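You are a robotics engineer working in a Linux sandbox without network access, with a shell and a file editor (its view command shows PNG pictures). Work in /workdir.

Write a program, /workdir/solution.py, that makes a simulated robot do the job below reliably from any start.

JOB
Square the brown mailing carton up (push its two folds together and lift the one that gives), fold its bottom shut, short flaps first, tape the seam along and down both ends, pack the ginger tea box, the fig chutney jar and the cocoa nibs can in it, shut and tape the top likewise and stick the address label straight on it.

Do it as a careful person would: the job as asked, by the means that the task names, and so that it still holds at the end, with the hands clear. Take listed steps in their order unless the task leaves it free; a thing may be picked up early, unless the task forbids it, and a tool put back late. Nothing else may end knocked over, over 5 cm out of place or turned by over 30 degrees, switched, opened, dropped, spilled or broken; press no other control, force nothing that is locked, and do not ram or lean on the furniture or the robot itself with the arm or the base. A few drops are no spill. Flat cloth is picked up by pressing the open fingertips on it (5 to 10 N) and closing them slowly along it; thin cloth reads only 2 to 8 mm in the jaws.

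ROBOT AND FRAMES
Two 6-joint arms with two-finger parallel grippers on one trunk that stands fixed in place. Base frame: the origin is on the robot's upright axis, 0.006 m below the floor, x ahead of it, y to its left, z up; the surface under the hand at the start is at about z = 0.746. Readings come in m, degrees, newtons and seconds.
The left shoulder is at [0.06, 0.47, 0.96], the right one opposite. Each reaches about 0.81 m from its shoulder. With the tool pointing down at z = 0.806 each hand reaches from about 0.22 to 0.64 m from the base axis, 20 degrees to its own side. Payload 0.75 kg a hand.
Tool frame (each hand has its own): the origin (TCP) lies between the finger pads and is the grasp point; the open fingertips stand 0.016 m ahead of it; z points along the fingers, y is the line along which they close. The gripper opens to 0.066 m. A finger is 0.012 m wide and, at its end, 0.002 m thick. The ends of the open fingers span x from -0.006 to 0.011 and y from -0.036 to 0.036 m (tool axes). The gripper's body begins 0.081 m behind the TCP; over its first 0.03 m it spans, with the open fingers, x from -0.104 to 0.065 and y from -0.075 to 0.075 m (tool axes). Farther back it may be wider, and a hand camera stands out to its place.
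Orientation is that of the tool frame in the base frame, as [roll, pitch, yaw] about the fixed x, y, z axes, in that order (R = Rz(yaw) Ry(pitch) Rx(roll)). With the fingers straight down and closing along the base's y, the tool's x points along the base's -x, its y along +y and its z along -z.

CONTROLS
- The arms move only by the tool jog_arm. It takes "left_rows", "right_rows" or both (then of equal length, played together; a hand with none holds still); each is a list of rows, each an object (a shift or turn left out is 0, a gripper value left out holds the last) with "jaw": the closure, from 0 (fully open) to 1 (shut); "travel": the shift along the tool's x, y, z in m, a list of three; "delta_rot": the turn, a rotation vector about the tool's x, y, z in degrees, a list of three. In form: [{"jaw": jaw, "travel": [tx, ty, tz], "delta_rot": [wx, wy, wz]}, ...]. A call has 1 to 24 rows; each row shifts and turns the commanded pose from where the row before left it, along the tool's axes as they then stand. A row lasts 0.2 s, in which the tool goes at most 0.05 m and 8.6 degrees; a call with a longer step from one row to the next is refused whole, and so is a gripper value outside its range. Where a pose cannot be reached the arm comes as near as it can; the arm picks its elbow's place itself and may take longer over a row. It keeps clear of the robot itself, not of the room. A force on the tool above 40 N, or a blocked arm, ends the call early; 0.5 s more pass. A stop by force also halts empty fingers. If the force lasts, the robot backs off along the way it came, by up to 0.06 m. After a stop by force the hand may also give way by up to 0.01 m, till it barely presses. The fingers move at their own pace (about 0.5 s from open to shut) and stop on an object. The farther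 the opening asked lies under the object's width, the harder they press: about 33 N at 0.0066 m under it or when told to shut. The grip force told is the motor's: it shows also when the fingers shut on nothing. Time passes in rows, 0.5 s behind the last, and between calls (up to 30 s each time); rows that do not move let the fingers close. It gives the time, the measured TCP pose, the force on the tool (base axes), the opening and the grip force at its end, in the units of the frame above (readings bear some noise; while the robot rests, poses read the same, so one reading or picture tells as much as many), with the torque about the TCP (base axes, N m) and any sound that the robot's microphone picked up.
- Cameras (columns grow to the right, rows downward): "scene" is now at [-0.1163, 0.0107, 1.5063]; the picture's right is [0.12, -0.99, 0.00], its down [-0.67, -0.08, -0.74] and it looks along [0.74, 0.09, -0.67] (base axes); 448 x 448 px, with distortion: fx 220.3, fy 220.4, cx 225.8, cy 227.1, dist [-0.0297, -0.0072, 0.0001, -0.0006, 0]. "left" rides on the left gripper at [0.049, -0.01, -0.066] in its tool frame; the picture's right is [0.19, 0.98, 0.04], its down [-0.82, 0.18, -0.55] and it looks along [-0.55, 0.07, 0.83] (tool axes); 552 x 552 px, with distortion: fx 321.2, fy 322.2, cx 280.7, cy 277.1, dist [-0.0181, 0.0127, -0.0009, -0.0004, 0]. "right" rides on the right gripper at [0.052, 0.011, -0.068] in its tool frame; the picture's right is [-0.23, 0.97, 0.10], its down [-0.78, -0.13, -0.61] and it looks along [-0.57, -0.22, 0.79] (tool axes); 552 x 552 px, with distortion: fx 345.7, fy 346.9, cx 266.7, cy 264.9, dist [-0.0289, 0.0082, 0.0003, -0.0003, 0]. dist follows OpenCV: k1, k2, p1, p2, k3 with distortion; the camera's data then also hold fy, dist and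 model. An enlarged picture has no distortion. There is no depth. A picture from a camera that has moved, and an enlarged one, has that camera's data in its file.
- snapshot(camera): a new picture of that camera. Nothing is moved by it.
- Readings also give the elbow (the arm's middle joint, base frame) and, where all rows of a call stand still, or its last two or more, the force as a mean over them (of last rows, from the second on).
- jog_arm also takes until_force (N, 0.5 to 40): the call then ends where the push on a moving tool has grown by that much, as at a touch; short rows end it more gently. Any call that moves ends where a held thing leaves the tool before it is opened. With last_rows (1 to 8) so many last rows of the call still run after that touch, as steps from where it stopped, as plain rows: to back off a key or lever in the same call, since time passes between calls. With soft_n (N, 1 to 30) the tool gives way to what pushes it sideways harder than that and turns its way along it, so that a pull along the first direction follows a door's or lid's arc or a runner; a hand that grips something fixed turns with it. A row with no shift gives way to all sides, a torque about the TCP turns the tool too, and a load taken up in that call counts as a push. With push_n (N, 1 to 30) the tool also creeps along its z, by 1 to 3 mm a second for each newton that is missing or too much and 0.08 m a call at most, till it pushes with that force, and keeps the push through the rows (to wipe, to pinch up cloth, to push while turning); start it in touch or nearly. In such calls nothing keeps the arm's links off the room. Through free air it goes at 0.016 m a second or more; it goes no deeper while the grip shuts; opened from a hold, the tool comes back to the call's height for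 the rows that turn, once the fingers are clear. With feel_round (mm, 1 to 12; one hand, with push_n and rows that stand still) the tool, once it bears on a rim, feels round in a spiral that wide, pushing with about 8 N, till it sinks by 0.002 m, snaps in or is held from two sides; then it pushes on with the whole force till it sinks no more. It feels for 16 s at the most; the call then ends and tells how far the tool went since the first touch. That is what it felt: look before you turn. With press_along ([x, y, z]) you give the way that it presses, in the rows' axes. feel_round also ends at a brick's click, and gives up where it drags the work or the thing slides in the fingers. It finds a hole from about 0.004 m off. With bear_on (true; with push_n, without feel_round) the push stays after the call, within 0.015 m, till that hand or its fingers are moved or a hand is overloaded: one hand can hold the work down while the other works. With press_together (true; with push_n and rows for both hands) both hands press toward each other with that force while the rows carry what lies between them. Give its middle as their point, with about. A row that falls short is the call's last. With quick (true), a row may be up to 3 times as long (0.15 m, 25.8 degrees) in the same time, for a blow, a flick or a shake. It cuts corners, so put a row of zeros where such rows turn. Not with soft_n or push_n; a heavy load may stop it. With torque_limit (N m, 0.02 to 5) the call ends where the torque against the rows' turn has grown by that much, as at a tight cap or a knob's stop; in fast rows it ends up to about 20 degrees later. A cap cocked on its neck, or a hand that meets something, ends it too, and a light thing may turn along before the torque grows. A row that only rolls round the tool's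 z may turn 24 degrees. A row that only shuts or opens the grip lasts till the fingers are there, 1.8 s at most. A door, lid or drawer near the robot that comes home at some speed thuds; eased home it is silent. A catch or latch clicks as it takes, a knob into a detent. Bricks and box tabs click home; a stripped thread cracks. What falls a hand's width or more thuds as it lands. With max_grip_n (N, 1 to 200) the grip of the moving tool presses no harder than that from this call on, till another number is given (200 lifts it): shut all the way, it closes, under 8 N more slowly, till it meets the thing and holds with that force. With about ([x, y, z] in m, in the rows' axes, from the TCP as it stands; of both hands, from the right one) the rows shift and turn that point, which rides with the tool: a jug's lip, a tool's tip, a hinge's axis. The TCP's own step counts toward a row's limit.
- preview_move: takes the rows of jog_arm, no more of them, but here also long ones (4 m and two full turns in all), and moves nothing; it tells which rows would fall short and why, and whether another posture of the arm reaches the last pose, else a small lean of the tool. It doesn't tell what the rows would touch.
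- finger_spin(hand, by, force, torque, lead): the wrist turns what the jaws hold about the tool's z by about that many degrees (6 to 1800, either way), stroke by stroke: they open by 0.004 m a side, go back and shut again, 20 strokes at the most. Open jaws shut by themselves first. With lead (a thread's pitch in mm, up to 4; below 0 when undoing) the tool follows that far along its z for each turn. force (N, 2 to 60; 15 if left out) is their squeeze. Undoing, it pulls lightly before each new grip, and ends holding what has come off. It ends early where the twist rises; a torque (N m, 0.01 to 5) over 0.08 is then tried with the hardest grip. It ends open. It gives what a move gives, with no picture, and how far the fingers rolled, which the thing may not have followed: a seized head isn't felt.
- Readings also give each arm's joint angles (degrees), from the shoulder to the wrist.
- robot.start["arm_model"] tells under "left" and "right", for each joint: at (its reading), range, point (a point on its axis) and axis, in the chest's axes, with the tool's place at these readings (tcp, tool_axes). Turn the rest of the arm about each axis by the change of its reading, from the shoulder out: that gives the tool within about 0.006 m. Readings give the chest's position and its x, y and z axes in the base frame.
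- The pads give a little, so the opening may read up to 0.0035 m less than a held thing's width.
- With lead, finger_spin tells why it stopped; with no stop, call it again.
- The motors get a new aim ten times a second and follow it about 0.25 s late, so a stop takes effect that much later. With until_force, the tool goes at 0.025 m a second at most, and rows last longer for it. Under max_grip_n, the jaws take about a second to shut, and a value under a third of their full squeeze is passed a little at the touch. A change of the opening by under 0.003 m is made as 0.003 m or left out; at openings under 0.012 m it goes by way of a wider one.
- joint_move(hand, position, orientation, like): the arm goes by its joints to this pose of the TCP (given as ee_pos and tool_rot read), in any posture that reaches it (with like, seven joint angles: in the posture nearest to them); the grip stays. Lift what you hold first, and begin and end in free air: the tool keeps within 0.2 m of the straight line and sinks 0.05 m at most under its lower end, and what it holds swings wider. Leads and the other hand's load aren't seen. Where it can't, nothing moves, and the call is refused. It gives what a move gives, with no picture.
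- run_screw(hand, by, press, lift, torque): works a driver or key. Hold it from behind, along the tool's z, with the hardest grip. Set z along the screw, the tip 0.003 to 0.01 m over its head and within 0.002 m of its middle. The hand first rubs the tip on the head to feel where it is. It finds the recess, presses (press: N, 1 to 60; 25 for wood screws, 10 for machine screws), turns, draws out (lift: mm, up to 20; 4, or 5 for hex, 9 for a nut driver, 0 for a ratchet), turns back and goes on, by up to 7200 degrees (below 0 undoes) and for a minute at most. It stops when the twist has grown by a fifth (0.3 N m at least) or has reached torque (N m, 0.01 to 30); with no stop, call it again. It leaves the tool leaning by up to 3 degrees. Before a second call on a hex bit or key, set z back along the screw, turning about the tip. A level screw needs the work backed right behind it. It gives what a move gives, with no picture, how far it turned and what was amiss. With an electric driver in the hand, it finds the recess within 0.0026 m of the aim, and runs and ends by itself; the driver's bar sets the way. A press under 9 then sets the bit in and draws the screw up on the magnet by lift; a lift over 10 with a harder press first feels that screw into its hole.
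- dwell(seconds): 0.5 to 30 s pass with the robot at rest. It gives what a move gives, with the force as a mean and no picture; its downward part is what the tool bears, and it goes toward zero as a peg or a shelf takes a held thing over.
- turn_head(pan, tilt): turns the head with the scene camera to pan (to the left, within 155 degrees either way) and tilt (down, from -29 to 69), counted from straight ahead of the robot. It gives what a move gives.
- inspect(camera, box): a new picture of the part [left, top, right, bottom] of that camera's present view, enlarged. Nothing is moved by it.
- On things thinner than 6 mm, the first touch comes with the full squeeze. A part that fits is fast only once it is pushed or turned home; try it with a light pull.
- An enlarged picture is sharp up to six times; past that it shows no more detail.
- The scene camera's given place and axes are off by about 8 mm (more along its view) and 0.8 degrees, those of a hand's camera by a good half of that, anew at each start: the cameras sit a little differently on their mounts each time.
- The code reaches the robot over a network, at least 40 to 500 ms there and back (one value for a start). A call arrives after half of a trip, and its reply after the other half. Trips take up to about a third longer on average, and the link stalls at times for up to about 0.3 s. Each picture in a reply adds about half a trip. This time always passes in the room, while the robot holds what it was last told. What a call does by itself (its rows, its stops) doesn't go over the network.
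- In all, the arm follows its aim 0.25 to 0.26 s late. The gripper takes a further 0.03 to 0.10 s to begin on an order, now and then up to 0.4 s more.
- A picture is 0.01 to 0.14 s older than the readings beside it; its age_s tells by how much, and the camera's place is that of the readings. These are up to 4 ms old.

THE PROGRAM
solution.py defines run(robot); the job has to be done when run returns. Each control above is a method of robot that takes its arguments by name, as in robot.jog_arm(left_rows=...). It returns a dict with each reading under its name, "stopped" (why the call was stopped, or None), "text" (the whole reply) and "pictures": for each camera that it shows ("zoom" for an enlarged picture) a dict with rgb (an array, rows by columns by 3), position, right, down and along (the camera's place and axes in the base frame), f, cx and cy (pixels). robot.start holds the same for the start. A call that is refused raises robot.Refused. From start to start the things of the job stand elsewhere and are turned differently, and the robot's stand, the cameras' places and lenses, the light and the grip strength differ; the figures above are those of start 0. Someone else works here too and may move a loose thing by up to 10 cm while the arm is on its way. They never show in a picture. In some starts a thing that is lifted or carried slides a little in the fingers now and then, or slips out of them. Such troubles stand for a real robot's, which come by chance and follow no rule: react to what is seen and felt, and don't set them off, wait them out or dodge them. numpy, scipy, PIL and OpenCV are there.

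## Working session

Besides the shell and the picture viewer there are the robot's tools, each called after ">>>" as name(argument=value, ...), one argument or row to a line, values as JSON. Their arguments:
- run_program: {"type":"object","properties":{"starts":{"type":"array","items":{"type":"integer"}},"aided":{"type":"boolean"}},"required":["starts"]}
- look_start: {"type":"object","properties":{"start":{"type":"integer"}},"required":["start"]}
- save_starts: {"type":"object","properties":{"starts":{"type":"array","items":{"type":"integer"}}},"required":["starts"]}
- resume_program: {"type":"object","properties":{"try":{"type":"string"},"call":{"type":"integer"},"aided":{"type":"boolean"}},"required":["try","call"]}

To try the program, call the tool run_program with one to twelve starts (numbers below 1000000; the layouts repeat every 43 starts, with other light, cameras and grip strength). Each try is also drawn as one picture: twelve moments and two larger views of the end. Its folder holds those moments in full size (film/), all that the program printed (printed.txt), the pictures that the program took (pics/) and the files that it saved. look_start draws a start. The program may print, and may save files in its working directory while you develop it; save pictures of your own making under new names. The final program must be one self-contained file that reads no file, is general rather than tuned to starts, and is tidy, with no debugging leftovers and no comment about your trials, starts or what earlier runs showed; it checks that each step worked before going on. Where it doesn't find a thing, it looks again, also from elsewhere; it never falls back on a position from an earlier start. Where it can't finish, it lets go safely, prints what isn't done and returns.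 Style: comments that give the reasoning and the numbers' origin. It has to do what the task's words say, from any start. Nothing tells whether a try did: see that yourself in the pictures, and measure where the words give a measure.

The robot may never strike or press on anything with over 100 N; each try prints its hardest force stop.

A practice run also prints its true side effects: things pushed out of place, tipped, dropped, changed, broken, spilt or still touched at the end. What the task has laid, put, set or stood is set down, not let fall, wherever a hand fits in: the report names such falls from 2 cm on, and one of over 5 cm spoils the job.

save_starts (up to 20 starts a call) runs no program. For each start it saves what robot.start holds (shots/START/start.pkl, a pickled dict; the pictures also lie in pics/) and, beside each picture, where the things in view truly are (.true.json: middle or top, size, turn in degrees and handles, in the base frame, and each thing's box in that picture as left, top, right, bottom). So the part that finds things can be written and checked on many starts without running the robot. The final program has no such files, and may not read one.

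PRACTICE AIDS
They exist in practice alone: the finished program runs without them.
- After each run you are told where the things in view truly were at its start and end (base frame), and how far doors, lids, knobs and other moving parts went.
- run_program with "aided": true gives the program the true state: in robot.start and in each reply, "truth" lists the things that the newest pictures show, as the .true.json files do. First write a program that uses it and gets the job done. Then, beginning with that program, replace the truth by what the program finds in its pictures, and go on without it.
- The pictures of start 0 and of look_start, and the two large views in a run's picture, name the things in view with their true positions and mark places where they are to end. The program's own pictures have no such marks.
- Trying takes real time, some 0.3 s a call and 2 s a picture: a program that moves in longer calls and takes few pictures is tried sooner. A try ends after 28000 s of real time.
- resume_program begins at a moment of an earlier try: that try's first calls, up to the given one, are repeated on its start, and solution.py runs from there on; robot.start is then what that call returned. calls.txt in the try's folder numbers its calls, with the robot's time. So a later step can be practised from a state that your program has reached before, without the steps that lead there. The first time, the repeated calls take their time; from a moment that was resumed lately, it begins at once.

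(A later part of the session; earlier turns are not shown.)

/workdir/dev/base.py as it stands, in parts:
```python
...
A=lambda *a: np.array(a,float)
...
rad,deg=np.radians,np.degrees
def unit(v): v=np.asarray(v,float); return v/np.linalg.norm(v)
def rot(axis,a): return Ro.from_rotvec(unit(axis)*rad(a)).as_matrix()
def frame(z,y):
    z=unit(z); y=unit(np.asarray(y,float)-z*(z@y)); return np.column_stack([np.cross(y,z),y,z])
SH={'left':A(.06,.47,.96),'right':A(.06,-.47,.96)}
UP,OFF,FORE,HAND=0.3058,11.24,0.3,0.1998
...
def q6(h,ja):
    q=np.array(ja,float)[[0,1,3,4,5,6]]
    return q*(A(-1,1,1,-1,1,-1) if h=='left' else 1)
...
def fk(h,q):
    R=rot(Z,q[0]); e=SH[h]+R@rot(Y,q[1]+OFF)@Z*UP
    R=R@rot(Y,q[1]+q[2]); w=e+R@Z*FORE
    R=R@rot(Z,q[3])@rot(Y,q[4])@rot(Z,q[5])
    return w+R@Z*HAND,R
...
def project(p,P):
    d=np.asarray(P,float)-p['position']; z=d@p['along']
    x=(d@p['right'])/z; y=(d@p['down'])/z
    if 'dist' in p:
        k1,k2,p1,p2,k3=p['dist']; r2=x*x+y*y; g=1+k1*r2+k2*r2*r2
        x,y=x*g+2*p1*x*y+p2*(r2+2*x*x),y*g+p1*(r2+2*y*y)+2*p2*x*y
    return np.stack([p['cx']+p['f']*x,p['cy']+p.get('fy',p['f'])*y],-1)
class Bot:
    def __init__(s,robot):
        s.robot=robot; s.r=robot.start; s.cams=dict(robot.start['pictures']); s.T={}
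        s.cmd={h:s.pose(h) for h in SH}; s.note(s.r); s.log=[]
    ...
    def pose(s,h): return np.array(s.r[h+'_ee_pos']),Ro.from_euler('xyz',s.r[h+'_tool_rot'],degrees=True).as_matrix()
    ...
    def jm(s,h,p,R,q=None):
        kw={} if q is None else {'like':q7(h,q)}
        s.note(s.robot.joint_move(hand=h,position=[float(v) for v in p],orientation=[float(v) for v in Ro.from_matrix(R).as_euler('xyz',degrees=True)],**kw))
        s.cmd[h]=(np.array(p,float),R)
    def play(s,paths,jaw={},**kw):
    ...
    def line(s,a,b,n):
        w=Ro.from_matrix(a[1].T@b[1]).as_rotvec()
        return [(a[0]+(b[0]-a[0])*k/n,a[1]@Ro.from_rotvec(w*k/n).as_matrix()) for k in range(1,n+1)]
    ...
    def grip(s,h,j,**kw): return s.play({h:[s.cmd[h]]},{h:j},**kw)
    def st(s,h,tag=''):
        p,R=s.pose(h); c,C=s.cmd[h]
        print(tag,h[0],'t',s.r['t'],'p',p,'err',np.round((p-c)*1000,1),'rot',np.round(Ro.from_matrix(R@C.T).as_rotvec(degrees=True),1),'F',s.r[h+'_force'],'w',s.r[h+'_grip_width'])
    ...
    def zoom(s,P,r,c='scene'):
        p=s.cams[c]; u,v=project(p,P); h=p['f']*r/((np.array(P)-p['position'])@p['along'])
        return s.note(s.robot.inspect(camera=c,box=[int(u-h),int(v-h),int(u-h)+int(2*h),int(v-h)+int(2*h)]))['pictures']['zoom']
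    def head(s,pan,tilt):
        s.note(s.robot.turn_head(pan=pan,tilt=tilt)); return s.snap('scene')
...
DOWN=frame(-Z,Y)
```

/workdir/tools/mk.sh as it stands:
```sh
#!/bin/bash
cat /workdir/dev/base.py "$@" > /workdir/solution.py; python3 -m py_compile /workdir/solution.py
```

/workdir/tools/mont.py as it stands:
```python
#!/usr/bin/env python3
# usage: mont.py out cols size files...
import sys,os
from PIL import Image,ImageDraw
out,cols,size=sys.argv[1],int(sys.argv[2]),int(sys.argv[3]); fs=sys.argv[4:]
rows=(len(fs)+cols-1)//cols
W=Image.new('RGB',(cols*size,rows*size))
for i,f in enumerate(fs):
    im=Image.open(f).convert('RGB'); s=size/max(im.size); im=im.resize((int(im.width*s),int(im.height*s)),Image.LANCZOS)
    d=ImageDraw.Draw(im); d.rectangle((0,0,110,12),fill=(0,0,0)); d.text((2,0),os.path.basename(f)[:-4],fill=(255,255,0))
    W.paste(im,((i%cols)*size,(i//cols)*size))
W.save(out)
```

```bash
cd /workdir; R=$(ls -d runs/* | tail -1); grep -v '^left\|^chest\|^head' $R/printed.txt
```

```text
[ 0.0001  0.0005 -0.0002] [array([-42.5734,  15.5059,  80.6566,   0.0361,  84.6852, -42.5738])]
[ 0.0001  0.0001 -0.0003] [array([52.653 , 20.6647, 63.5044, -0.1074, 96.63  , 52.6389])]
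 l t 1.6 p [0.3506 0.4481 0.993 ] err [ 0.6 -1.9 -7. ] rot [0.1 1.7 0.1] F [10.0, -2.1, 2.3] w 0.0659
 r t 3.1 p [ 0.3991 -0.2992  0.9366] err [ -0.9   0.8 -13.4] rot [-1.1  1.9  0. ] F [12.4, 6.7, 0.1] w 0.0659
zero r t 4.0 p [ 0.3989 -0.2997  0.9362] err [ -1.1   0.3 -13.8] rot [-1.1  2.  -0.1] F [13.4, 7.5, 1.7] w 0.0659
zero r t 4.8 p [ 0.3989 -0.2997  0.9362] err [ -1.1   0.3 -13.8] rot [-1.1  2.  -0.1] F [12.1, 7.5, 0.7] w 0.0659
zero r t 5.6 p [ 0.3989 -0.2997  0.9362] err [ -1.1   0.3 -13.8] rot [-1.1  2.  -0.1] F [13.8, 6.5, 0.8] w 0.0659
[0.    0.    0.003] r t 6.4 p [ 0.3991 -0.2997  0.9372] err [ -0.9   0.3 -15.8] rot [-1.   1.8 -0.1] F [8.3, 5.2, -3.2] w 0.0659
[0.    0.    0.003] r t 7.3 p [ 0.397  -0.3008  0.9403] err [ -3.   -0.8 -15.7] rot [-1.1  2.   0. ] F [3.5, 2.6, -5.0] w 0.0659
[0.    0.    0.003] r t 8.1 p [ 0.3957 -0.3016  0.9415] err [ -4.3  -1.6 -17.5] rot [-1.3  2.3 -0.1] F [0.8, 0.7, -7.1] w 0.0659
[0.    0.    0.003] r t 8.9 p [ 0.3962 -0.3013  0.9438] err [ -3.8  -1.3 -18.2] rot [-1.3  2.4 -0.1] F [-1.0, -0.8, -9.4] w 0.0659
[0.   0.   0.02] r t 9.7 p [ 0.3973 -0.3005  0.9631] err [ -2.7  -0.5 -18.9] rot [-1.3  2.3  0. ] F [-1.1, 0.1, -7.4] w 0.0659
[-0.    -0.    -0.003] r t 10.6 p [ 0.3976 -0.3007  0.964 ] err [ -2.4  -0.7 -15. ] rot [-1.3  2.2 -0.1] F [2.2, 1.5, -2.3] w 0.0659
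[-0.    -0.    -0.003] r t 11.4 p [ 0.3991 -0.2997  0.9639] err [ -0.9   0.3 -12.1] rot [-1.   1.8  0. ] F [7.8, 3.2, 0.7] w 0.0659
[-0.    -0.    -0.003] r t 12.2 p [ 0.3996 -0.2996  0.9622] err [ -0.4   0.4 -10.8] rot [-0.9  1.6  0. ] F [11.1, 6.6, 2.1] w 0.0659
[-0.   -0.   -0.02] r t 13.0 p [ 0.3975 -0.3008  0.9482] err [-2.5 -0.8 -4.8] rot [-0.6  1.   0. ] F [7.4, 2.5, 3.6] w 0.0659
[0.05 0.   0.  ] r t 14.1 p [ 0.4449 -0.302   0.9475] err [-5.1 -2.  -5.5] rot [-0.4  0.6  0. ] F [-12.3, -5.1, -3.9] w 0.0659
[-0.05 -0.   -0.  ] r t 15.1 p [ 0.4004 -0.2999  0.9405] err [  0.4   0.1 -12.5] rot [-1.1  1.9  0. ] F [13.3, 5.2, 1.4] w 0.0659
[0.   0.05 0.  ] r t 16.1 p [ 0.3968 -0.253   0.9486] err [-3.2 -3.  -4.4] rot [-0.5  0.5  0. ] F [-11.5, -7.2, -3.6] w 0.0659
[-0.   -0.05 -0.  ] r t 17.1 p [ 0.3974 -0.2978  0.938 ] err [ -2.6   2.2 -15. ] rot [-1.1  1.9  0. ] F [12.7, 7.0, 1.2] w 0.0659
[0.    0.003 0.   ] r t 18.0 p [ 0.397  -0.2983  0.9377] err [ -3.   -1.3 -15.3] rot [-1.1  1.9  0. ] F [6.0, 3.0, -2.6] w 0.0659
[0.    0.003 0.   ] r t 18.8 p [ 0.3962 -0.2963  0.9377] err [ -3.8  -2.3 -15.3] rot [-1.1  1.9  0. ] F [0.2, -1.0, -5.4] w 0.0659
[0.    0.003 0.   ] r t 19.6 p [ 0.396  -0.2936  0.9385] err [ -4.   -2.6 -14.5] rot [-1.1  1.7  0. ] F [-4.8, -2.7, -5.2] w 0.0659
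 r t 24.3 p [ 0.5991 -0.3709  0.7983] err [-0.9 -0.9 -1.7] rot [ 0.   0.6 -0.1] F [4.9, 1.1, 4.8] w 0.0
   STOP stopped in row 12 (right hand): the force on the tool changed by as much as was asked; the commanded pose now lies on the row's line, as far along as the tool got
   TXT stopped in row 12 (right hand): the force on the tool changed by as much as was asked; the commanded pose now lies on the row's line, as far along as the tool got
 r t 27.2 p [ 0.5986 -0.3704  0.7615] err [0. 0. 0.] rot [0. 0. 0.] F [-0.1, 0.6, 3.4] w 0.0
t: 27.2
right_ee_pos: [0.5986, -0.3704, 0.7615]
right_tool_rot: [-179.9, -0.6, 180.0]
right_force: [-0.1, 0.6, 3.4]
right_wrist_torque: [0.07, -0.29, -0.01]
right_grip_width: 0.0
right_finger_force: 25.6
right_joint angles: [10.5, 54.2, 0.0, 60.7, 0.0, 65.8, 10.4]
right_elbow: [0.333, -0.4189, 1.087]
right joints allow a turn about the tool's z of: [160.0, -180.0]
stopped in row 12 (right hand): the force on the tool changed by as much as was asked; the commanded pose now lies on the row's line, as far along as the tool got
zero r t 28.0 p [ 0.5986 -0.3704  0.7615] err [0. 0. 0.] rot [0. 0. 0.] F [1.0, 0.6, 3.5] w 0.0
zero r t 28.9 p [ 0.5986 -0.3704  0.7615] err [0. 0. 0.] rot [0. 0. 0.] F [-0.2, 0.3, 3.4] w 0.0
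 r t 29.9 p [ 0.5921 -0.3715  0.7813] err [ -7.9  -1.5 -18.7] rot [-0.4  2.   0. ] F [-4.3, -0.4, -6.8] w 0.0
0.785 r t 30.7 p [ 0.5952 -0.3709  0.7812] err [-4.8 -0.9 -3.8] rot [-0.2  1.1  0. ] F [-7.2, -0.6, -1.9] w 0.0
0.780 r t 31.5 p [ 0.5973 -0.3705  0.7812] err [-2.7 -0.5  1.2] rot [-0.1  0.5  0. ] F [-6.6, -1.0, 1.1] w 0.0
0.775 r t 32.4 p [ 0.5993 -0.3703  0.7808] err [-0.7 -0.3  5.8] rot [-0.  -0.1 -0. ] F [-11.6, -2.2, 2.1] w 0.0
0.770 r t 33.2 p [ 0.6003 -0.3702  0.7785] err [ 0.3 -0.2  8.5] rot [ 0.1 -0.3 -0. ] F [-9.2, -1.8, 3.5] w 0.0
0.765 r t 34.0 p [ 0.5992 -0.3702  0.7722] err [-0.8 -0.2  7.2] rot [0. 0. 0.] F [-19.4, -2.7, 3.1] w 0.0
0.760 r t 34.9 p [ 0.5992 -0.3702  0.7657] err [-0.8 -0.2  5.7] rot [0. 0. 0.] F [-18.7, -4.3, 4.9] w 0.0
0.755 r t 35.7 p [ 0.6    -0.37    0.7617] err [0.  0.  6.7] rot [-0.  -0.1 -0. ] F [-16.2, -3.1, 3.8] w 0.0
0.750 r t 36.5 p [ 0.6006 -0.3699  0.7614] err [ 0.6  0.1 11.4] rot [ 0.  -0.3  0. ] F [-12.4, -3.0, 9.0] w 0.0
0.745 r t 37.4 p [ 0.6008 -0.3699  0.7612] err [ 0.8  0.1 16.2] rot [ 0.  -0.3  0. ] F [-23.8, -5.1, 14.9] w 0.0
0.740 r t 38.2 p [ 0.6014 -0.3699  0.7611] err [ 1.4  0.1 21.1] rot [-0.  -0.4 -0.1] F [-26.8, -4.8, 21.1] w 0.0
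0.735 r t 39.0 p [ 0.6021 -0.3699  0.7609] err [ 2.1  0.1 25.9] rot [ 0.1 -0.6 -0.1] F [-25.2, -4.8, 24.1] w 0.0
 r t 41.0 p [ 0.5967 -0.3703  0.8812] err [ -3.3  -0.3 -18.8] rot [-0.4  2.   0. ] F [-4.0, -0.1, -7.2] w 0.0
 r t 41.9 p [ 0.5965 -0.3706  0.8763] err [ -3.5  -0.6 -23.7] rot [-0.5  2.5  0. ] F [22.3, 3.8, 0.8] w 0.0
 r t 43.0 p [ 0.6391 -0.3693  0.8907] err [-60.9   0.7  -9.3] rot [-0.2  1.   0. ] F [-8.8, -1.3, 0.5] w 0.0
t: 43.0
right_ee_pos: [0.6391, -0.3693, 0.8907]
right_tool_rot: [-179.8, -1.0, 180.0]
right_force: [-8.8, -1.3, 0.5]
right_wrist_torque: [0.14, -0.3, -0.02]
right_grip_width: 0.0
right_finger_force: 25.8
right_joint angles: [9.9, 65.0, 0.0, 14.0, 0.0, 102.1, 9.8]
right_elbow: [0.3529, -0.4189, 1.0329]
right hand out of reach, approached as far as the arm can: row 2 (row 2: the arm is stretched; short by 0.009 m and 0.0 degrees)
right joints allow a turn about the tool's z of: [160.0, -180.0]
 r t 45.2 p [ 0.4402 -0.3705  0.887 ] err [-59.8  -0.5 -13. ] rot [-0.7  2.3  0. ] F [14.3, 2.8, -1.7] w 0.0
```

```bash
cd /workdir; cat > dev/e2.py <<'EOF'
def run(robot):
    b=Bot(robot)
    b.jm('left',A(.3,.45,1.0),DOWN)
    p=b.head(-10,50)
    P=A(.3,-.08,1.05); d=unit(P-p['position']); z=unit(np.cross(Z,d))
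    for y in [d,np.cross(z,d)]:
        R=frame(z,y)
        b.jm('right',P+z*.08,R); b.st('right')
        for j in (0,1):
            b.grip('right',j); pz=b.zoom(P,.14); print(project(pz,b.pose('right')[0]),project(pz,b.pose('right')[0]+b.pose('right')[1].T*.1))
    b.jm('right',A(.4,-.4,1.0),DOWN)
    b.head(0,69)
EOF
tools/mk.sh dev/e2.py
```

```text
(no output)
```

>>> run_program(
  starts=[17],
  aided=true,
)

```text
start 17: the program ran to its end; ended at 18 s after 16 calls; force stops 0; side effects: none; picture: runs/006_start17/film.png
truly, at the start (base frame, m): brown mailing carton middle [0.414, -0.112, 0.744], turned -89.0 degrees; ginger tea box middle [0.217, 0.195, 0.774], turned -88.0 degrees; brown mailing carton inside top [0.369, -0.113, 0.821], turned -89.0 degrees; fig chutney jar middle [0.298, 0.149, 0.776], turned -53.0 degrees; cocoa nibs can middle [0.287, 0.214, 0.782], turned -131.0 degrees; address label middle [0.42, 0.239, 0.818], turned -100.0 degrees; brown mailing carton left wall middle [0.413, -0.077, 0.751], turned to 2.0 degrees (shut 90.0, open 0.0); brown mailing carton front bottom flap middle [0.325, -0.114, 0.744], turned to 0.0 degrees (shut 90.0, open 0.0); brown mailing carton left bottom flap middle [0.328, -0.079, 0.751], turned to 0.0 degrees (shut 90.0, open 0.0); brown mailing carton back wall middle [0.417, -0.262, 0.754], turned to 178.0 degrees (shut 90.0, open 0.0); brown mailing carton back bottom flap middle [0.329, -0.264, 0.754], turned to 0.0 degrees (shut 90.0, open 0.0); brown mailing carton front top flap middle [0.503, -0.11, 0.744], turned to 0.0 degrees (shut 90.0, open 0.0); brown mailing carton left top flap middle [0.498, -0.075, 0.751], turned to 0.0 degrees (shut 90.0, open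 0.0); label feeder middle [0.446, 0.235, 0.78], turned -100.0 degrees; brown mailing carton back top flap middle [0.506, -0.26, 0.754], turned to 0.0 degrees (shut 90.0, open 0.0); carton leaflet middle [0.681, -0.133, 0.875], turned -99.0 degrees
truly, at the end (base frame, m): brown mailing carton middle [0.414, -0.112, 0.744], turned -89.0 degrees; ginger tea box middle [0.217, 0.195, 0.774], turned -88.0 degrees; brown mailing carton inside top [0.369, -0.113, 0.821], turned -89.0 degrees; fig chutney jar middle [0.298, 0.149, 0.776], turned -53.0 degrees; cocoa nibs can middle [0.287, 0.214, 0.782], turned -131.0 degrees; address label middle [0.42, 0.239, 0.818], turned -100.0 degrees; red tape gun middle [0.388, -0.43, 0.772], turned -27.0 degrees; brown mailing carton right wall middle [0.418, -0.297, 0.747], turned to 2.0 degrees (shut 90.0, open 0.0); brown mailing carton right bottom flap middle [0.333, -0.299, 0.747], turned to -0.0 degrees (shut 90.0, open 0.0); brown mailing carton back wall middle [0.417, -0.262, 0.754], turned to 178.0 degrees (shut 90.0, open 0.0); brown mailing carton back bottom flap middle [0.329, -0.264, 0.754], turned to 0.0 degrees (shut 90.0, open 0.0); brown mailing carton right top flap middle [0.503, -0.295, 0.747], turned to -0.0 degrees (shut 90.0, open 0.0); brown mailing carton back top flap middle [0.506, -0.26, 0.754], turned to 0.0 degrees (shut 90.0, open 0.0); label feeder middle [0.446, 0.235, 0.78], turned -100.0 degrees; brown mailing carton front bottom flap middle [0.325, -0.114, 0.744], turned to 0.0 degrees (shut 90.0, open 0.0); brown mailing carton front top flap middle [0.503, -0.11, 0.744], turned to 0.0 degrees (shut 90.0, open 0.0)
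truly, parts that move: brown mailing carton left wall turns from 90 (shut) to 0 (open) degrees: 2 at the start, 2 to 2 on the way, 2 at the end; brown mailing carton front bottom flap turns from 90 (shut) to 0 (open) degrees: 0 at the start, 0 to 0 on the way, 0 at the end; brown mailing carton left bottom flap turns from 90 (shut) to 0 (open) degrees: 0 at the start, 0 to 0 on the way, 0 at the end; brown mailing carton back wall turns from 90 (shut) to 0 (open) degrees: 178 at the start, 178 to 178 on the way, 178 at the end; brown mailing carton back bottom flap turns from 90 (shut) to 0 (open) degrees: 0 at the start, 0 to 0 on the way, 0 at the end; brown mailing carton front top flap turns from 90 (shut) to 0 (open) degrees: 0 at the start, 0 to 0 on the way, 0 at the end; brown mailing carton left top flap turns from 90 (shut) to 0 (open) degrees: 0 at the start, 0 to 0 on the way, 0 at the end; brown mailing carton back top flap turns from 90 (shut) to 0 (open) degrees: 0 at the start, 0 to 0 on the way, 0 at the end
   TXT taken
 r t 6.3 p [0.3153 0.0017 1.0306] err [  3.1   2.6 -19.4] rot [-1.8  0.7  0.1] F [9.3, 8.6, -4.7] w 0.0661
[ 99.8396 248.3444] [[ 92.247   91.93  ]
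 [120.4724 247.0839]
 [-54.5073 254.5453]]
[ 99.7272 248.6938] [[ 92.1328  92.2673]
 [120.377  247.3855]
 [-54.6345 254.8948]]
 r t 10.7 p [0.3142 0.0012 1.0308] err [  2.    2.1 -19.2] rot [-1.8  0.5  0.1] F [6.7, 10.3, -3.3] w 0.0
[100.6257 248.621 ] [[121.0371 247.4665]
 [108.0847 402.481 ]
 [-54.0123 254.8558]]
[100.6257 248.621 ] [[121.037  247.2324]
 [108.1235 402.4364]
 [-54.0083 254.8556]]
   TXT taken
```

```bash
cd /workdir; R=$(ls -d runs/* | tail -1); tools/mont.py /tmp/m.png 3 600 $(ls $R/pics/*zoom.png) $(ls $R/pics/*scene.png | tail -1)
```

```text
(no output)
```

View /tmp/m.png

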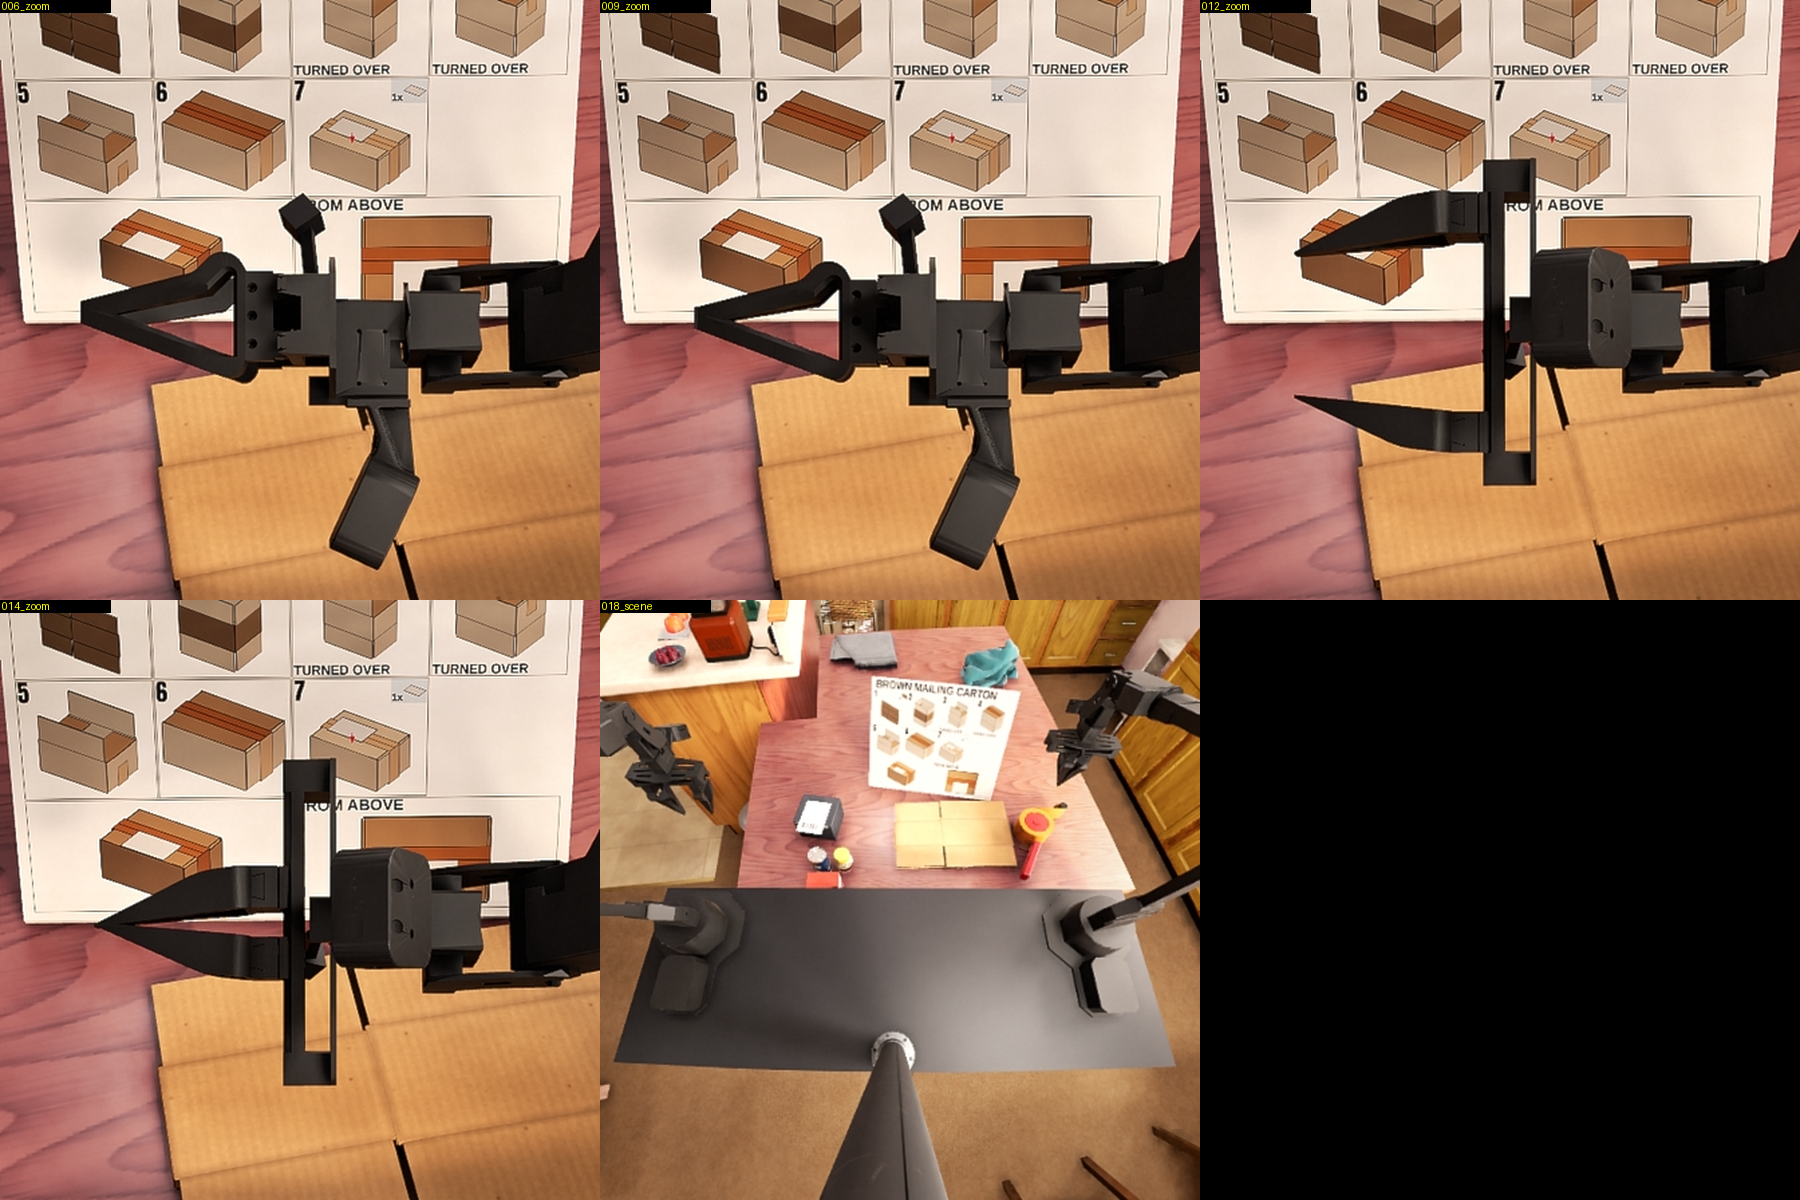

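```bash
cd /workdir; cat > /tmp/o.py <<'EOF'
exec(open('/workdir/dev/base.py').read())
import json
ims=[]
for i in range(20):
    d=pickle.load(open(f'shots/{i}/start.pkl','rb')); p=d['pictures']['scene']
    xs=np.arange(.8,.1,-.0028); ys=np.arange(.35,-.9,-.0028)
    G=np.stack([*np.meshgrid(xs,ys,indexing='ij'),np.full((len(xs),len(ys)),.765)],-1)
    uv=project(p,G).astype(np.float32)
    im=cv2.remap(p['rgb'],uv[...,0],uv[...,1],cv2.INTER_CUBIC)
    for y in (0,-.47): cv2.line(im,(int((.35-y)/.0028),0),(int((.35-y)/.0028),300),(0,255,255),1)
    for x in (.2,.4,.6): cv2.line(im,(0,int((.8-x)/.0028)),(500,int((.8-x)/.0028)),(0,255,255),1)
    cv2.putText(im,str(i),(5,20),0,.7,(0,255,0),2); ims.append(im)
W=np.vstack([np.hstack(ims[i:i+4]) for i in range(0,20,4)])
cv2.imwrite('/tmp/m.png',W[...,::-1])
EOF
python3 /tmp/o.py
```

```text
(no output)
```

View /tmp/m.png

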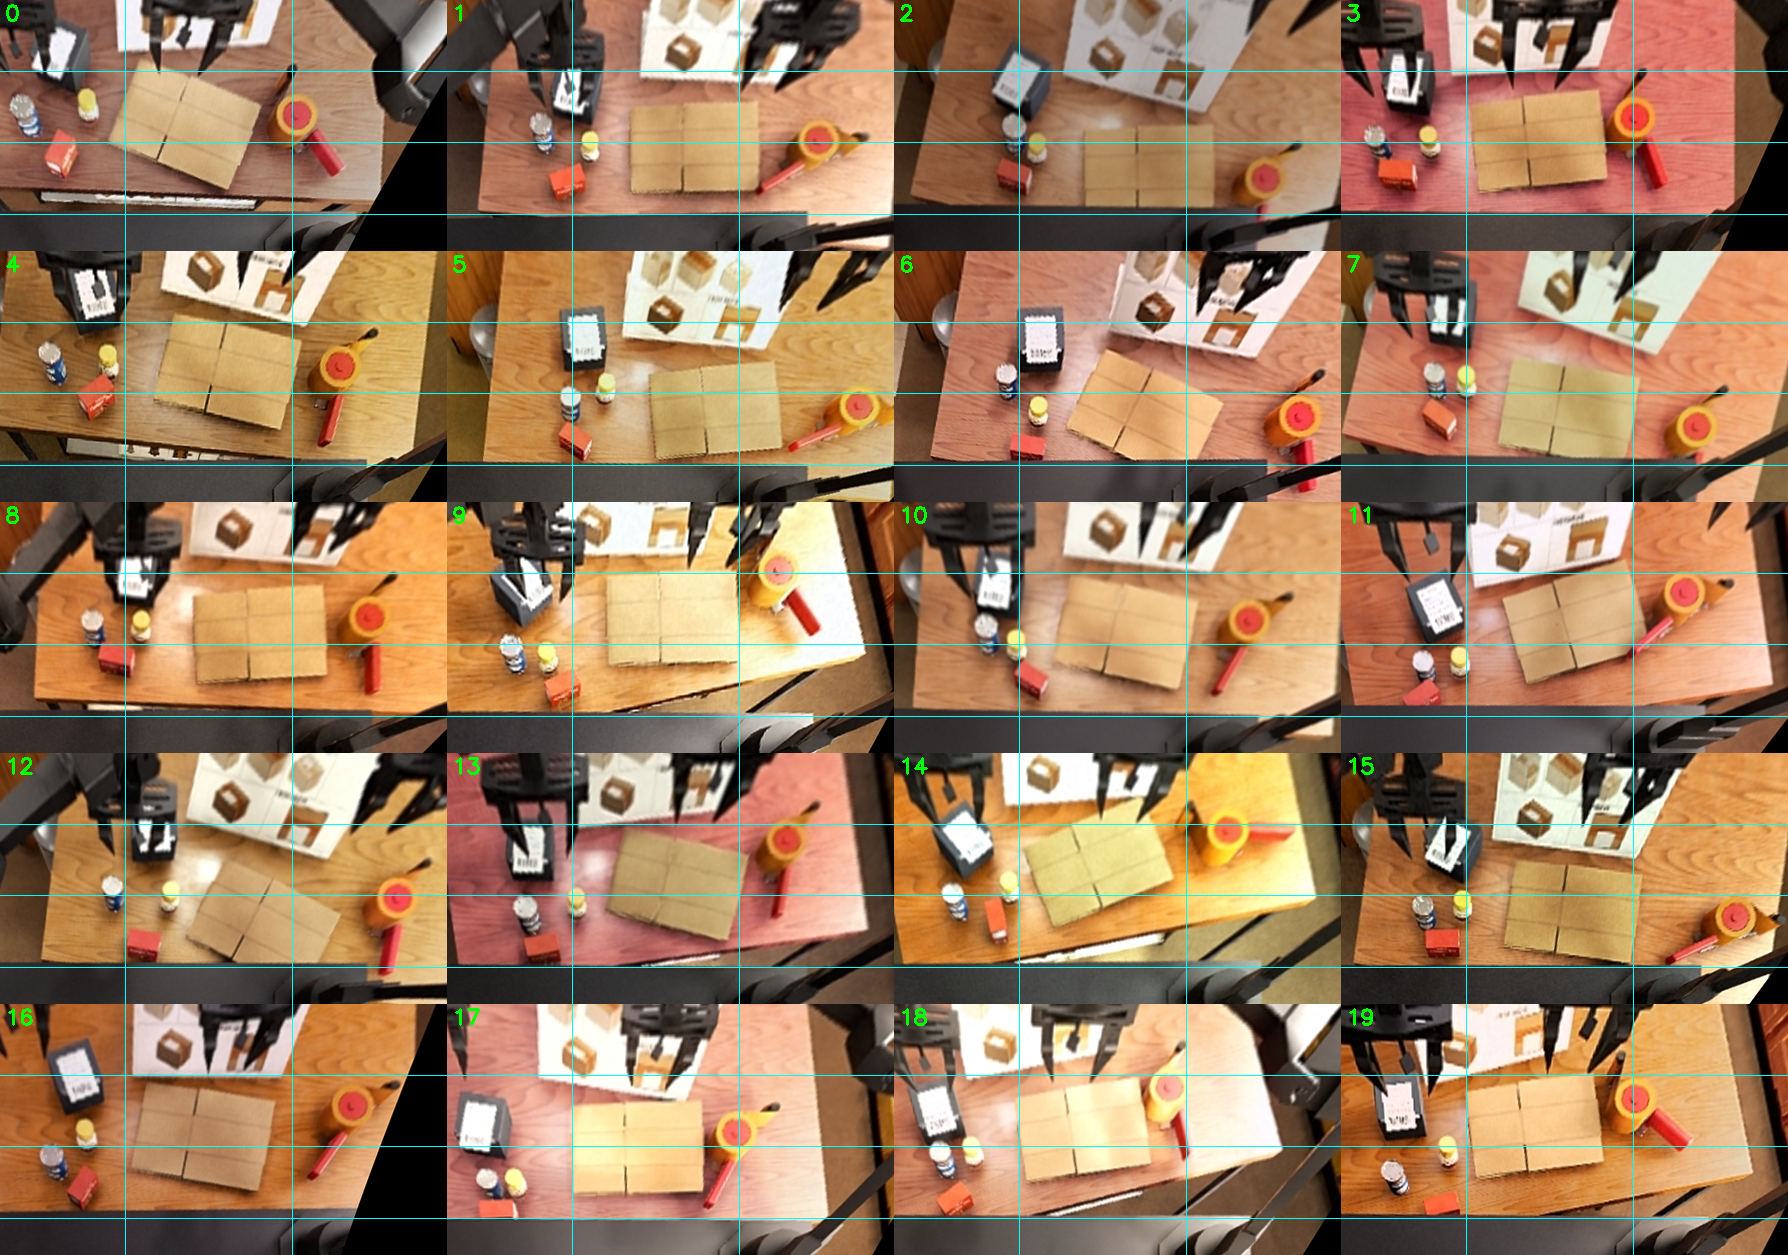

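```bash
cd /workdir; cat > dev/e3.py <<'EOF'
def run(robot):
    b=Bot(robot); D=[]; rng=np.random.default_rng(0)
    qc={h:A(0,10,85,0,80,0) for h in SH}
    for h in SH: b.jm(h,*fk(h,qc[h]),q=qc[h])
    for i in range(60):
        paths={}; old=dict(qc)
        for h in SH:
            while 1:
                q=qc[h]+rng.uniform(-1,1,6)*A(20,25,30,40,30,50)*rng.choice([1,1,.15])
                p,R=fk(h,q)
                if abs(q[0])<30 and -20<q[1]<60 and 20<q[2]<140 and abs(q[3])<110 and 20<q[4]<110 and abs(q[5])<150 and p[2]>.93 and p[0]<.58 and (p-R[:,2]*.2)[2]>.93 and abs(p[1])>.2: break
            n=int(np.ceil(np.abs(q-qc[h]).sum()/7))+1
            paths[h]=[fk(h,qc[h]+(q-qc[h])*k/n) for k in range(1,n+1)]; qc[h]=q
        r=b.play(paths)
        r2=robot.dwell(seconds=1.0) if i%4==0 else r
        for h in SH: D.append((h,old[h],qc[h],b.q(h),r[h+'_force'],r[h+'_wrist_torque'],q6(h,r2[h+'_joint angles'])))
    pickle.dump(D,open('joints.pkl','wb'))
EOF
tools/mk.sh dev/e3.py
```

```text
(no output)
```

>>> run_program(
  starts=[16,3],
  aided=true,
)

```text
start 16: the program ran to its end; ended at 219 s after 77 calls; force stops 0; side effects: none; picture: runs/007_start16/film.png
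truly, at the start (base frame, m): brown mailing carton middle [0.44, -0.133, 0.739], turned -101.0 degrees; ginger tea box middle [0.271, 0.129, 0.766], turned -34.0 degrees; brown mailing carton inside top [0.396, -0.124, 0.815], turned -101.0 degrees; fig chutney jar middle [0.41, 0.119, 0.77], turned -80.0 degrees; cocoa nibs can middle [0.339, 0.207, 0.77], turned -114.0 degrees; address label middle [0.537, 0.135, 0.812], turned -70.0 degrees; brown mailing carton front bottom flap middle [0.352, -0.116, 0.739], turned to 0.0 degrees (shut 90.0, open 0.0); brown mailing carton back bottom flap middle [0.324, -0.263, 0.748], turned to 0.0 degrees (shut 90.0, open 0.0); brown mailing carton back wall middle [0.412, -0.28, 0.748], turned to 178.0 degrees (shut 90.0, open 0.0); brown mailing carton left bottom flap middle [0.363, -0.082, 0.745], turned to 0.0 degrees (shut 90.0, open 0.0); brown mailing carton left wall middle [0.446, -0.098, 0.745], turned to 2.0 degrees (shut 90.0, open 0.0); brown mailing carton front top flap middle [0.527, -0.149, 0.739], turned to 0.0 degrees (shut 90.0, open 0.0); brown mailing carton back top flap middle [0.499, -0.296, 0.748], turned to 0.0 degrees (shut 90.0, open 0.0); brown mailing carton left top flap middle [0.53, -0.114, 0.745], turned to 0.0 degrees (shut 90.0, open 0.0); label feeder middle [0.561, 0.144, 0.774], turned -70.0 degrees; carton leaflet middle [0.695, -0.222, 0.87], turned -92.0 degrees
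truly, at the end (base frame, m): brown mailing carton middle [0.44, -0.133, 0.739], turned -101.0 degrees; ginger tea box middle [0.271, 0.129, 0.766], turned -34.0 degrees; brown mailing carton inside top [0.396, -0.124, 0.815], turned -101.0 degrees; fig chutney jar middle [0.41, 0.119, 0.77], turned -80.0 degrees; cocoa nibs can middle [0.339, 0.207, 0.77], turned -114.0 degrees; address label middle [0.537, 0.135, 0.812], turned -70.0 degrees; red tape gun middle [0.431, -0.574, 0.766], turned -35.0 degrees
truly, parts that move: brown mailing carton front bottom flap turns from 90 (shut) to 0 (open) degrees: 0 at the start, 0 to 0 on the way, 0 at the end; brown mailing carton back bottom flap turns from 90 (shut) to 0 (open) degrees: 0 at the start, 0 to 0 on the way, 0 at the end; brown mailing carton back wall turns from 90 (shut) to 0 (open) degrees: 178 at the start, 178 to 178 on the way, 178 at the end; brown mailing carton left bottom flap turns from 90 (shut) to 0 (open) degrees: 0 at the start, 0 to 0 on the way, 0 at the end; brown mailing carton left wall turns from 90 (shut) to 0 (open) degrees: 2 at the start, 2 to 2 on the way, 2 at the end; brown mailing carton front top flap turns from 90 (shut) to 0 (open) degrees: 0 at the start, 0 to 0 on the way, 0 at the end; brown mailing carton back top flap turns from 90 (shut) to 0 (open) degrees: 0 at the start, 0 to 0 on the way, 0 at the end; brown mailing carton left top flap turns from 90 (shut) to 0 (open) degrees: 0 at the start, 0 to 0 on the way, 0 at the end

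start 3: the program ran to its end; ended at 206 s after 77 calls; force stops 0; side effects: none; picture: runs/007_start3/film.png
truly, at the start (base frame, m): brown mailing carton middle [0.411, -0.128, 0.746], turned -84.0 degrees; ginger tea box middle [0.304, 0.188, 0.773], turned -94.0 degrees; brown mailing carton inside top [0.367, -0.133, 0.823], turned -84.0 degrees; fig chutney jar middle [0.39, 0.102, 0.777], turned -91.0 degrees; cocoa nibs can middle [0.382, 0.24, 0.78], turned -103.0 degrees; address label middle [0.525, 0.162, 0.819], turned -98.0 degrees; label feeder middle [0.551, 0.158, 0.782], turned -98.0 degrees; brown mailing carton left bottom flap middle [0.323, -0.102, 0.752], turned to 0.0 degrees (shut 90.0, open 0.0); brown mailing carton front bottom flap middle [0.323, -0.138, 0.746], turned to 0.0 degrees (shut 90.0, open 0.0); brown mailing carton left wall middle [0.407, -0.093, 0.752], turned to 2.0 degrees (shut 90.0, open 0.0); brown mailing carton back bottom flap middle [0.339, -0.287, 0.755], turned to 0.0 degrees (shut 90.0, open 0.0); brown mailing carton left top flap middle [0.492, -0.084, 0.752], turned to 0.0 degrees (shut 90.0, open 0.0); brown mailing carton back wall middle [0.427, -0.277, 0.755], turned to 178.0 degrees (shut 90.0, open 0.0); brown mailing carton front top flap middle [0.499, -0.118, 0.746], turned to 0.0 degrees (shut 90.0, open 0.0); brown mailing carton back top flap middle [0.516, -0.267, 0.755], turned to 0.0 degrees (shut 90.0, open 0.0)
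truly, at the end (base frame, m): brown mailing carton middle [0.411, -0.128, 0.746], turned -84.0 degrees; ginger tea box middle [0.304, 0.188, 0.773], turned -94.0 degrees; brown mailing carton inside top [0.367, -0.133, 0.823], turned -84.0 degrees; fig chutney jar middle [0.39, 0.102, 0.777], turned -91.0 degrees; cocoa nibs can middle [0.382, 0.24, 0.78], turned -103.0 degrees; address label middle [0.525, 0.162, 0.819], turned -98.0 degrees; red tape gun middle [0.419, -0.467, 0.773], turned 21.0 degrees
truly, parts that move: brown mailing carton left bottom flap turns from 90 (shut) to 0 (open) degrees: 0 at the start, 0 to 0 on the way, 0 at the end; brown mailing carton front bottom flap turns from 90 (shut) to 0 (open) degrees: 0 at the start, 0 to 0 on the way, 0 at the end; brown mailing carton left wall turns from 90 (shut) to 0 (open) degrees: 2 at the start, 2 to 2 on the way, 2 at the end; brown mailing carton back bottom flap turns from 90 (shut) to 0 (open) degrees: 0 at the start, 0 to 0 on the way, 0 at the end; brown mailing carton left top flap turns from 90 (shut) to 0 (open) degrees: 0 at the start, 0 to 0 on the way, 0 at the end; brown mailing carton back wall turns from 90 (shut) to 0 (open) degrees: 178 at the start, 178 to 178 on the way, 178 at the end; brown mailing carton front top flap turns from 90 (shut) to 0 (open) degrees: 0 at the start, 0 to 0 on the way, 0 at the end; brown mailing carton back top flap turns from 90 (shut) to 0 (open) degrees: 0 at the start, 0 to 0 on the way, 0 at the end
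```

```bash
cd /workdir; ls runs runs/*16
```

```text
runs:
002_start0
003_start0
004_start0
005_start0
006_start17
007_start16
007_start3

runs/007_start16:
calls.txt
film
film.png
joints.pkl
pics
printed.txt
solution.py
```

```bash
cd /workdir; cat > /tmp/a.py <<'EOF'
exec(open('/workdir/dev/base.py').read())
def chain(q):
    R1=rot(Z,q[0]); e=R1@rot(Y,q[1]+OFF)@Z*UP; R3=R1@rot(Y,q[1]+q[2]); w=e+R3@Z*FORE
    R4=R3@rot(Z,q[3]); R=R4@rot(Y,q[4])@rot(Z,q[5])
    return [Z,R1@Y,R1@Y,R3@Z,R4@Y,R@Z],[0*Z,0*Z,e,w,w,w],e,w,R
for run in ['007_start16','007_start3']:
  D=pickle.load(open(f'runs/{run}/joints.pkl','rb'))
  for h in SH:
    E=[d for d in D if d[0]==h]
    q0,qc,qm,q2=[np.array([d[i] for d in E]) for i in (1,2,3,6)]
    print(run,h,'creep',np.abs(q2-qm).max(0))
    tau=[];G=[]
    for d in E:
        ax,pt,e,w,R=chain(d[3]); p=w+R@Z*HAND
        tau.append([a@(np.cross(p-o,d[4])+d[5]) for a,o in zip(ax,pt)])
        G.append([[a@np.cross(v,-Z)*(j<=k) for k,v in [(1,e),(2,w-e),(5,R@Z*.1),(5,R@X*.1)]] for j,a in enumerate(ax)])
    tau=np.array(tau);G=np.array(G)
    for j in range(6):
        m=np.abs(qc-q0)[:,j]>3; s=np.sign(qc-q0)[m,j]
        M=np.column_stack([s,G[m,j],np.ones(m.sum())]); y=(qm-qc)[m,j]
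        c=np.linalg.lstsq(M,y,rcond=1e-6)[0]
        M2=np.column_stack([rad(qm-qc)[:,j],G[:,j],np.ones(len(m))]); c2=np.linalg.lstsq(M2,tau[:,j],rcond=1e-6)[0]
        print(j,m.sum(),np.round(c,2),'res %.2f'%np.std(y-M@c),' tau',np.round(c2,1),'%.2f'%np.std(tau[:,j]-M2@c2))
EOF
python3 /tmp/a.py
```

```text
007_start16 left creep [0.1 0.2 0.2 0.2 0.3 0.3]
0 25 [-0.24  0.    0.    0.    0.    0.05] res 0.16  tau [38.9  0.   0.   0.   0.   0.1] 0.85
1 30 [-0.89  5.21  3.44  5.16  0.51 -0.49] res 0.23  tau [79.6 -7.3 -1.1 -3.5 -0.3 -0. ] 0.90
2 35 [-0.35  0.    0.36  0.37  1.07  0.17] res 0.37  tau [88.1 -0.   3.2  1.9  2.6 -1.4] 1.58
3 36 [-0.17 -0.    0.    6.26  0.35 -0.14] res 0.28  tau [-1.  -0.   0.  -2.1 -0.7  0.1] 0.46
4 35 [-0.34 -0.   -0.    2.74 -0.64 -0.03] res 0.30  tau [58.5  0.  -0.   0.2 -2.7 -0.2] 1.23
5 49 [-0.1  -0.    0.    0.   -1.87  0.12] res 0.34  tau [ 1.4 -0.   0.  -0.   0.   0. ] 0.05
007_start16 right creep [0.1 0.1 0.2 0.1 0.2 0.5]
0 22 [-0.23  0.    0.    0.    0.   -0.02] res 0.10  tau [139.8   0.    0.    0.    0.    0.3] 1.93
1 29 [-1.03  2.44  1.82 -2.39 -1.28  0.25] res 0.22  tau [56.3 -1.7  5.5 -2.6 -4.1 -2.3] 1.31
2 34 [-0.43  0.    0.57  5.61  1.38  0.27] res 0.31  tau [204.2   0.    1.1  -6.5 -13.5  -2.1] 1.54
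3 38 [-0.21 -0.   -0.    4.47 -0.62 -0.01] res 0.13  tau [-2.3 -0.   0.   1.4  5.   0.1] 0.74
4 34 [-0.24  0.   -0.    2.15  0.35 -0.05] res 0.14  tau [-52.8  -0.    0.  -11.1 -19.3  -0.5] 2.35
5 51 [-0.22 -0.    0.   -0.   -1.02 -0.11] res 0.18  tau [ 2.7  0.  -0.   0.   0.1 -0. ] 0.03
007_start3 left creep [0.2 0.1 0.4 0.3 0.1 1.1]
0 25 [-0.29  0.    0.    0.    0.    0.11] res 0.36  tau [16.6  0.   0.   0.   0.   0.2] 1.06
1 30 [-0.76  4.12  7.18  6.98  0.81 -1.47] res 0.34  tau [65.6 -6.3 -2.8 -2.4  1.4  0.8] 1.20
2 35 [-0.57 -0.   -5.24 -0.11  0.66  1.72] res 0.56  tau [80.2  0.   7.3  7.2  4.5 -2.4] 1.72
3 36 [-0.23  0.   -0.   14.59 -6.48 -0.82] res 0.65  tau [-3.1 -0.  -0.  -2.4 -1.7  0.1] 0.51
4 35 [-0.19 -0.   -0.    2.21 -1.93 -0.03] res 0.21  tau [18.1  0.   0.   5.9 -2.3 -0.3] 1.47
5 49 [-0.33  0.    0.   -0.   -2.58  0.18] res 0.55  tau [ 0.2 -0.   0.   0.   0.1  0. ] 0.05
007_start3 right creep [0.1 0.1 0.2 0.2 0.2 0.2]
0 22 [-0.19  0.    0.    0.    0.    0.02] res 0.10  tau [171.3   0.    0.    0.    0.    0.3] 1.71
1 29 [-1.05  2.19  2.43  1.53 -1.25  0.21] res 0.24  tau [64.8 -3.   2.5 -8.1 -3.8 -1.6] 1.17
2 34 [-0.4   0.    0.19 -0.28  2.96  0.38] res 0.41  tau [140.6   0.    2.9   4.6 -16.4  -2.4] 1.58
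3 38 [-0.25 -0.    0.    4.73 -0.03 -0.02] res 0.12  tau [41.1  0.  -0.  -1.8  4.2  0.1] 0.62
4 34 [-0.25 -0.    0.    0.9  -1.35 -0.05] res 0.20  tau [-13.7   0.    0.  -18.9 -20.9  -0.7] 2.15
5 51 [-0.17  0.    0.    0.   -2.57  0.04] res 0.22  tau [ 2.3 -0.  -0.   0.   0.1 -0. ] 0.04
```

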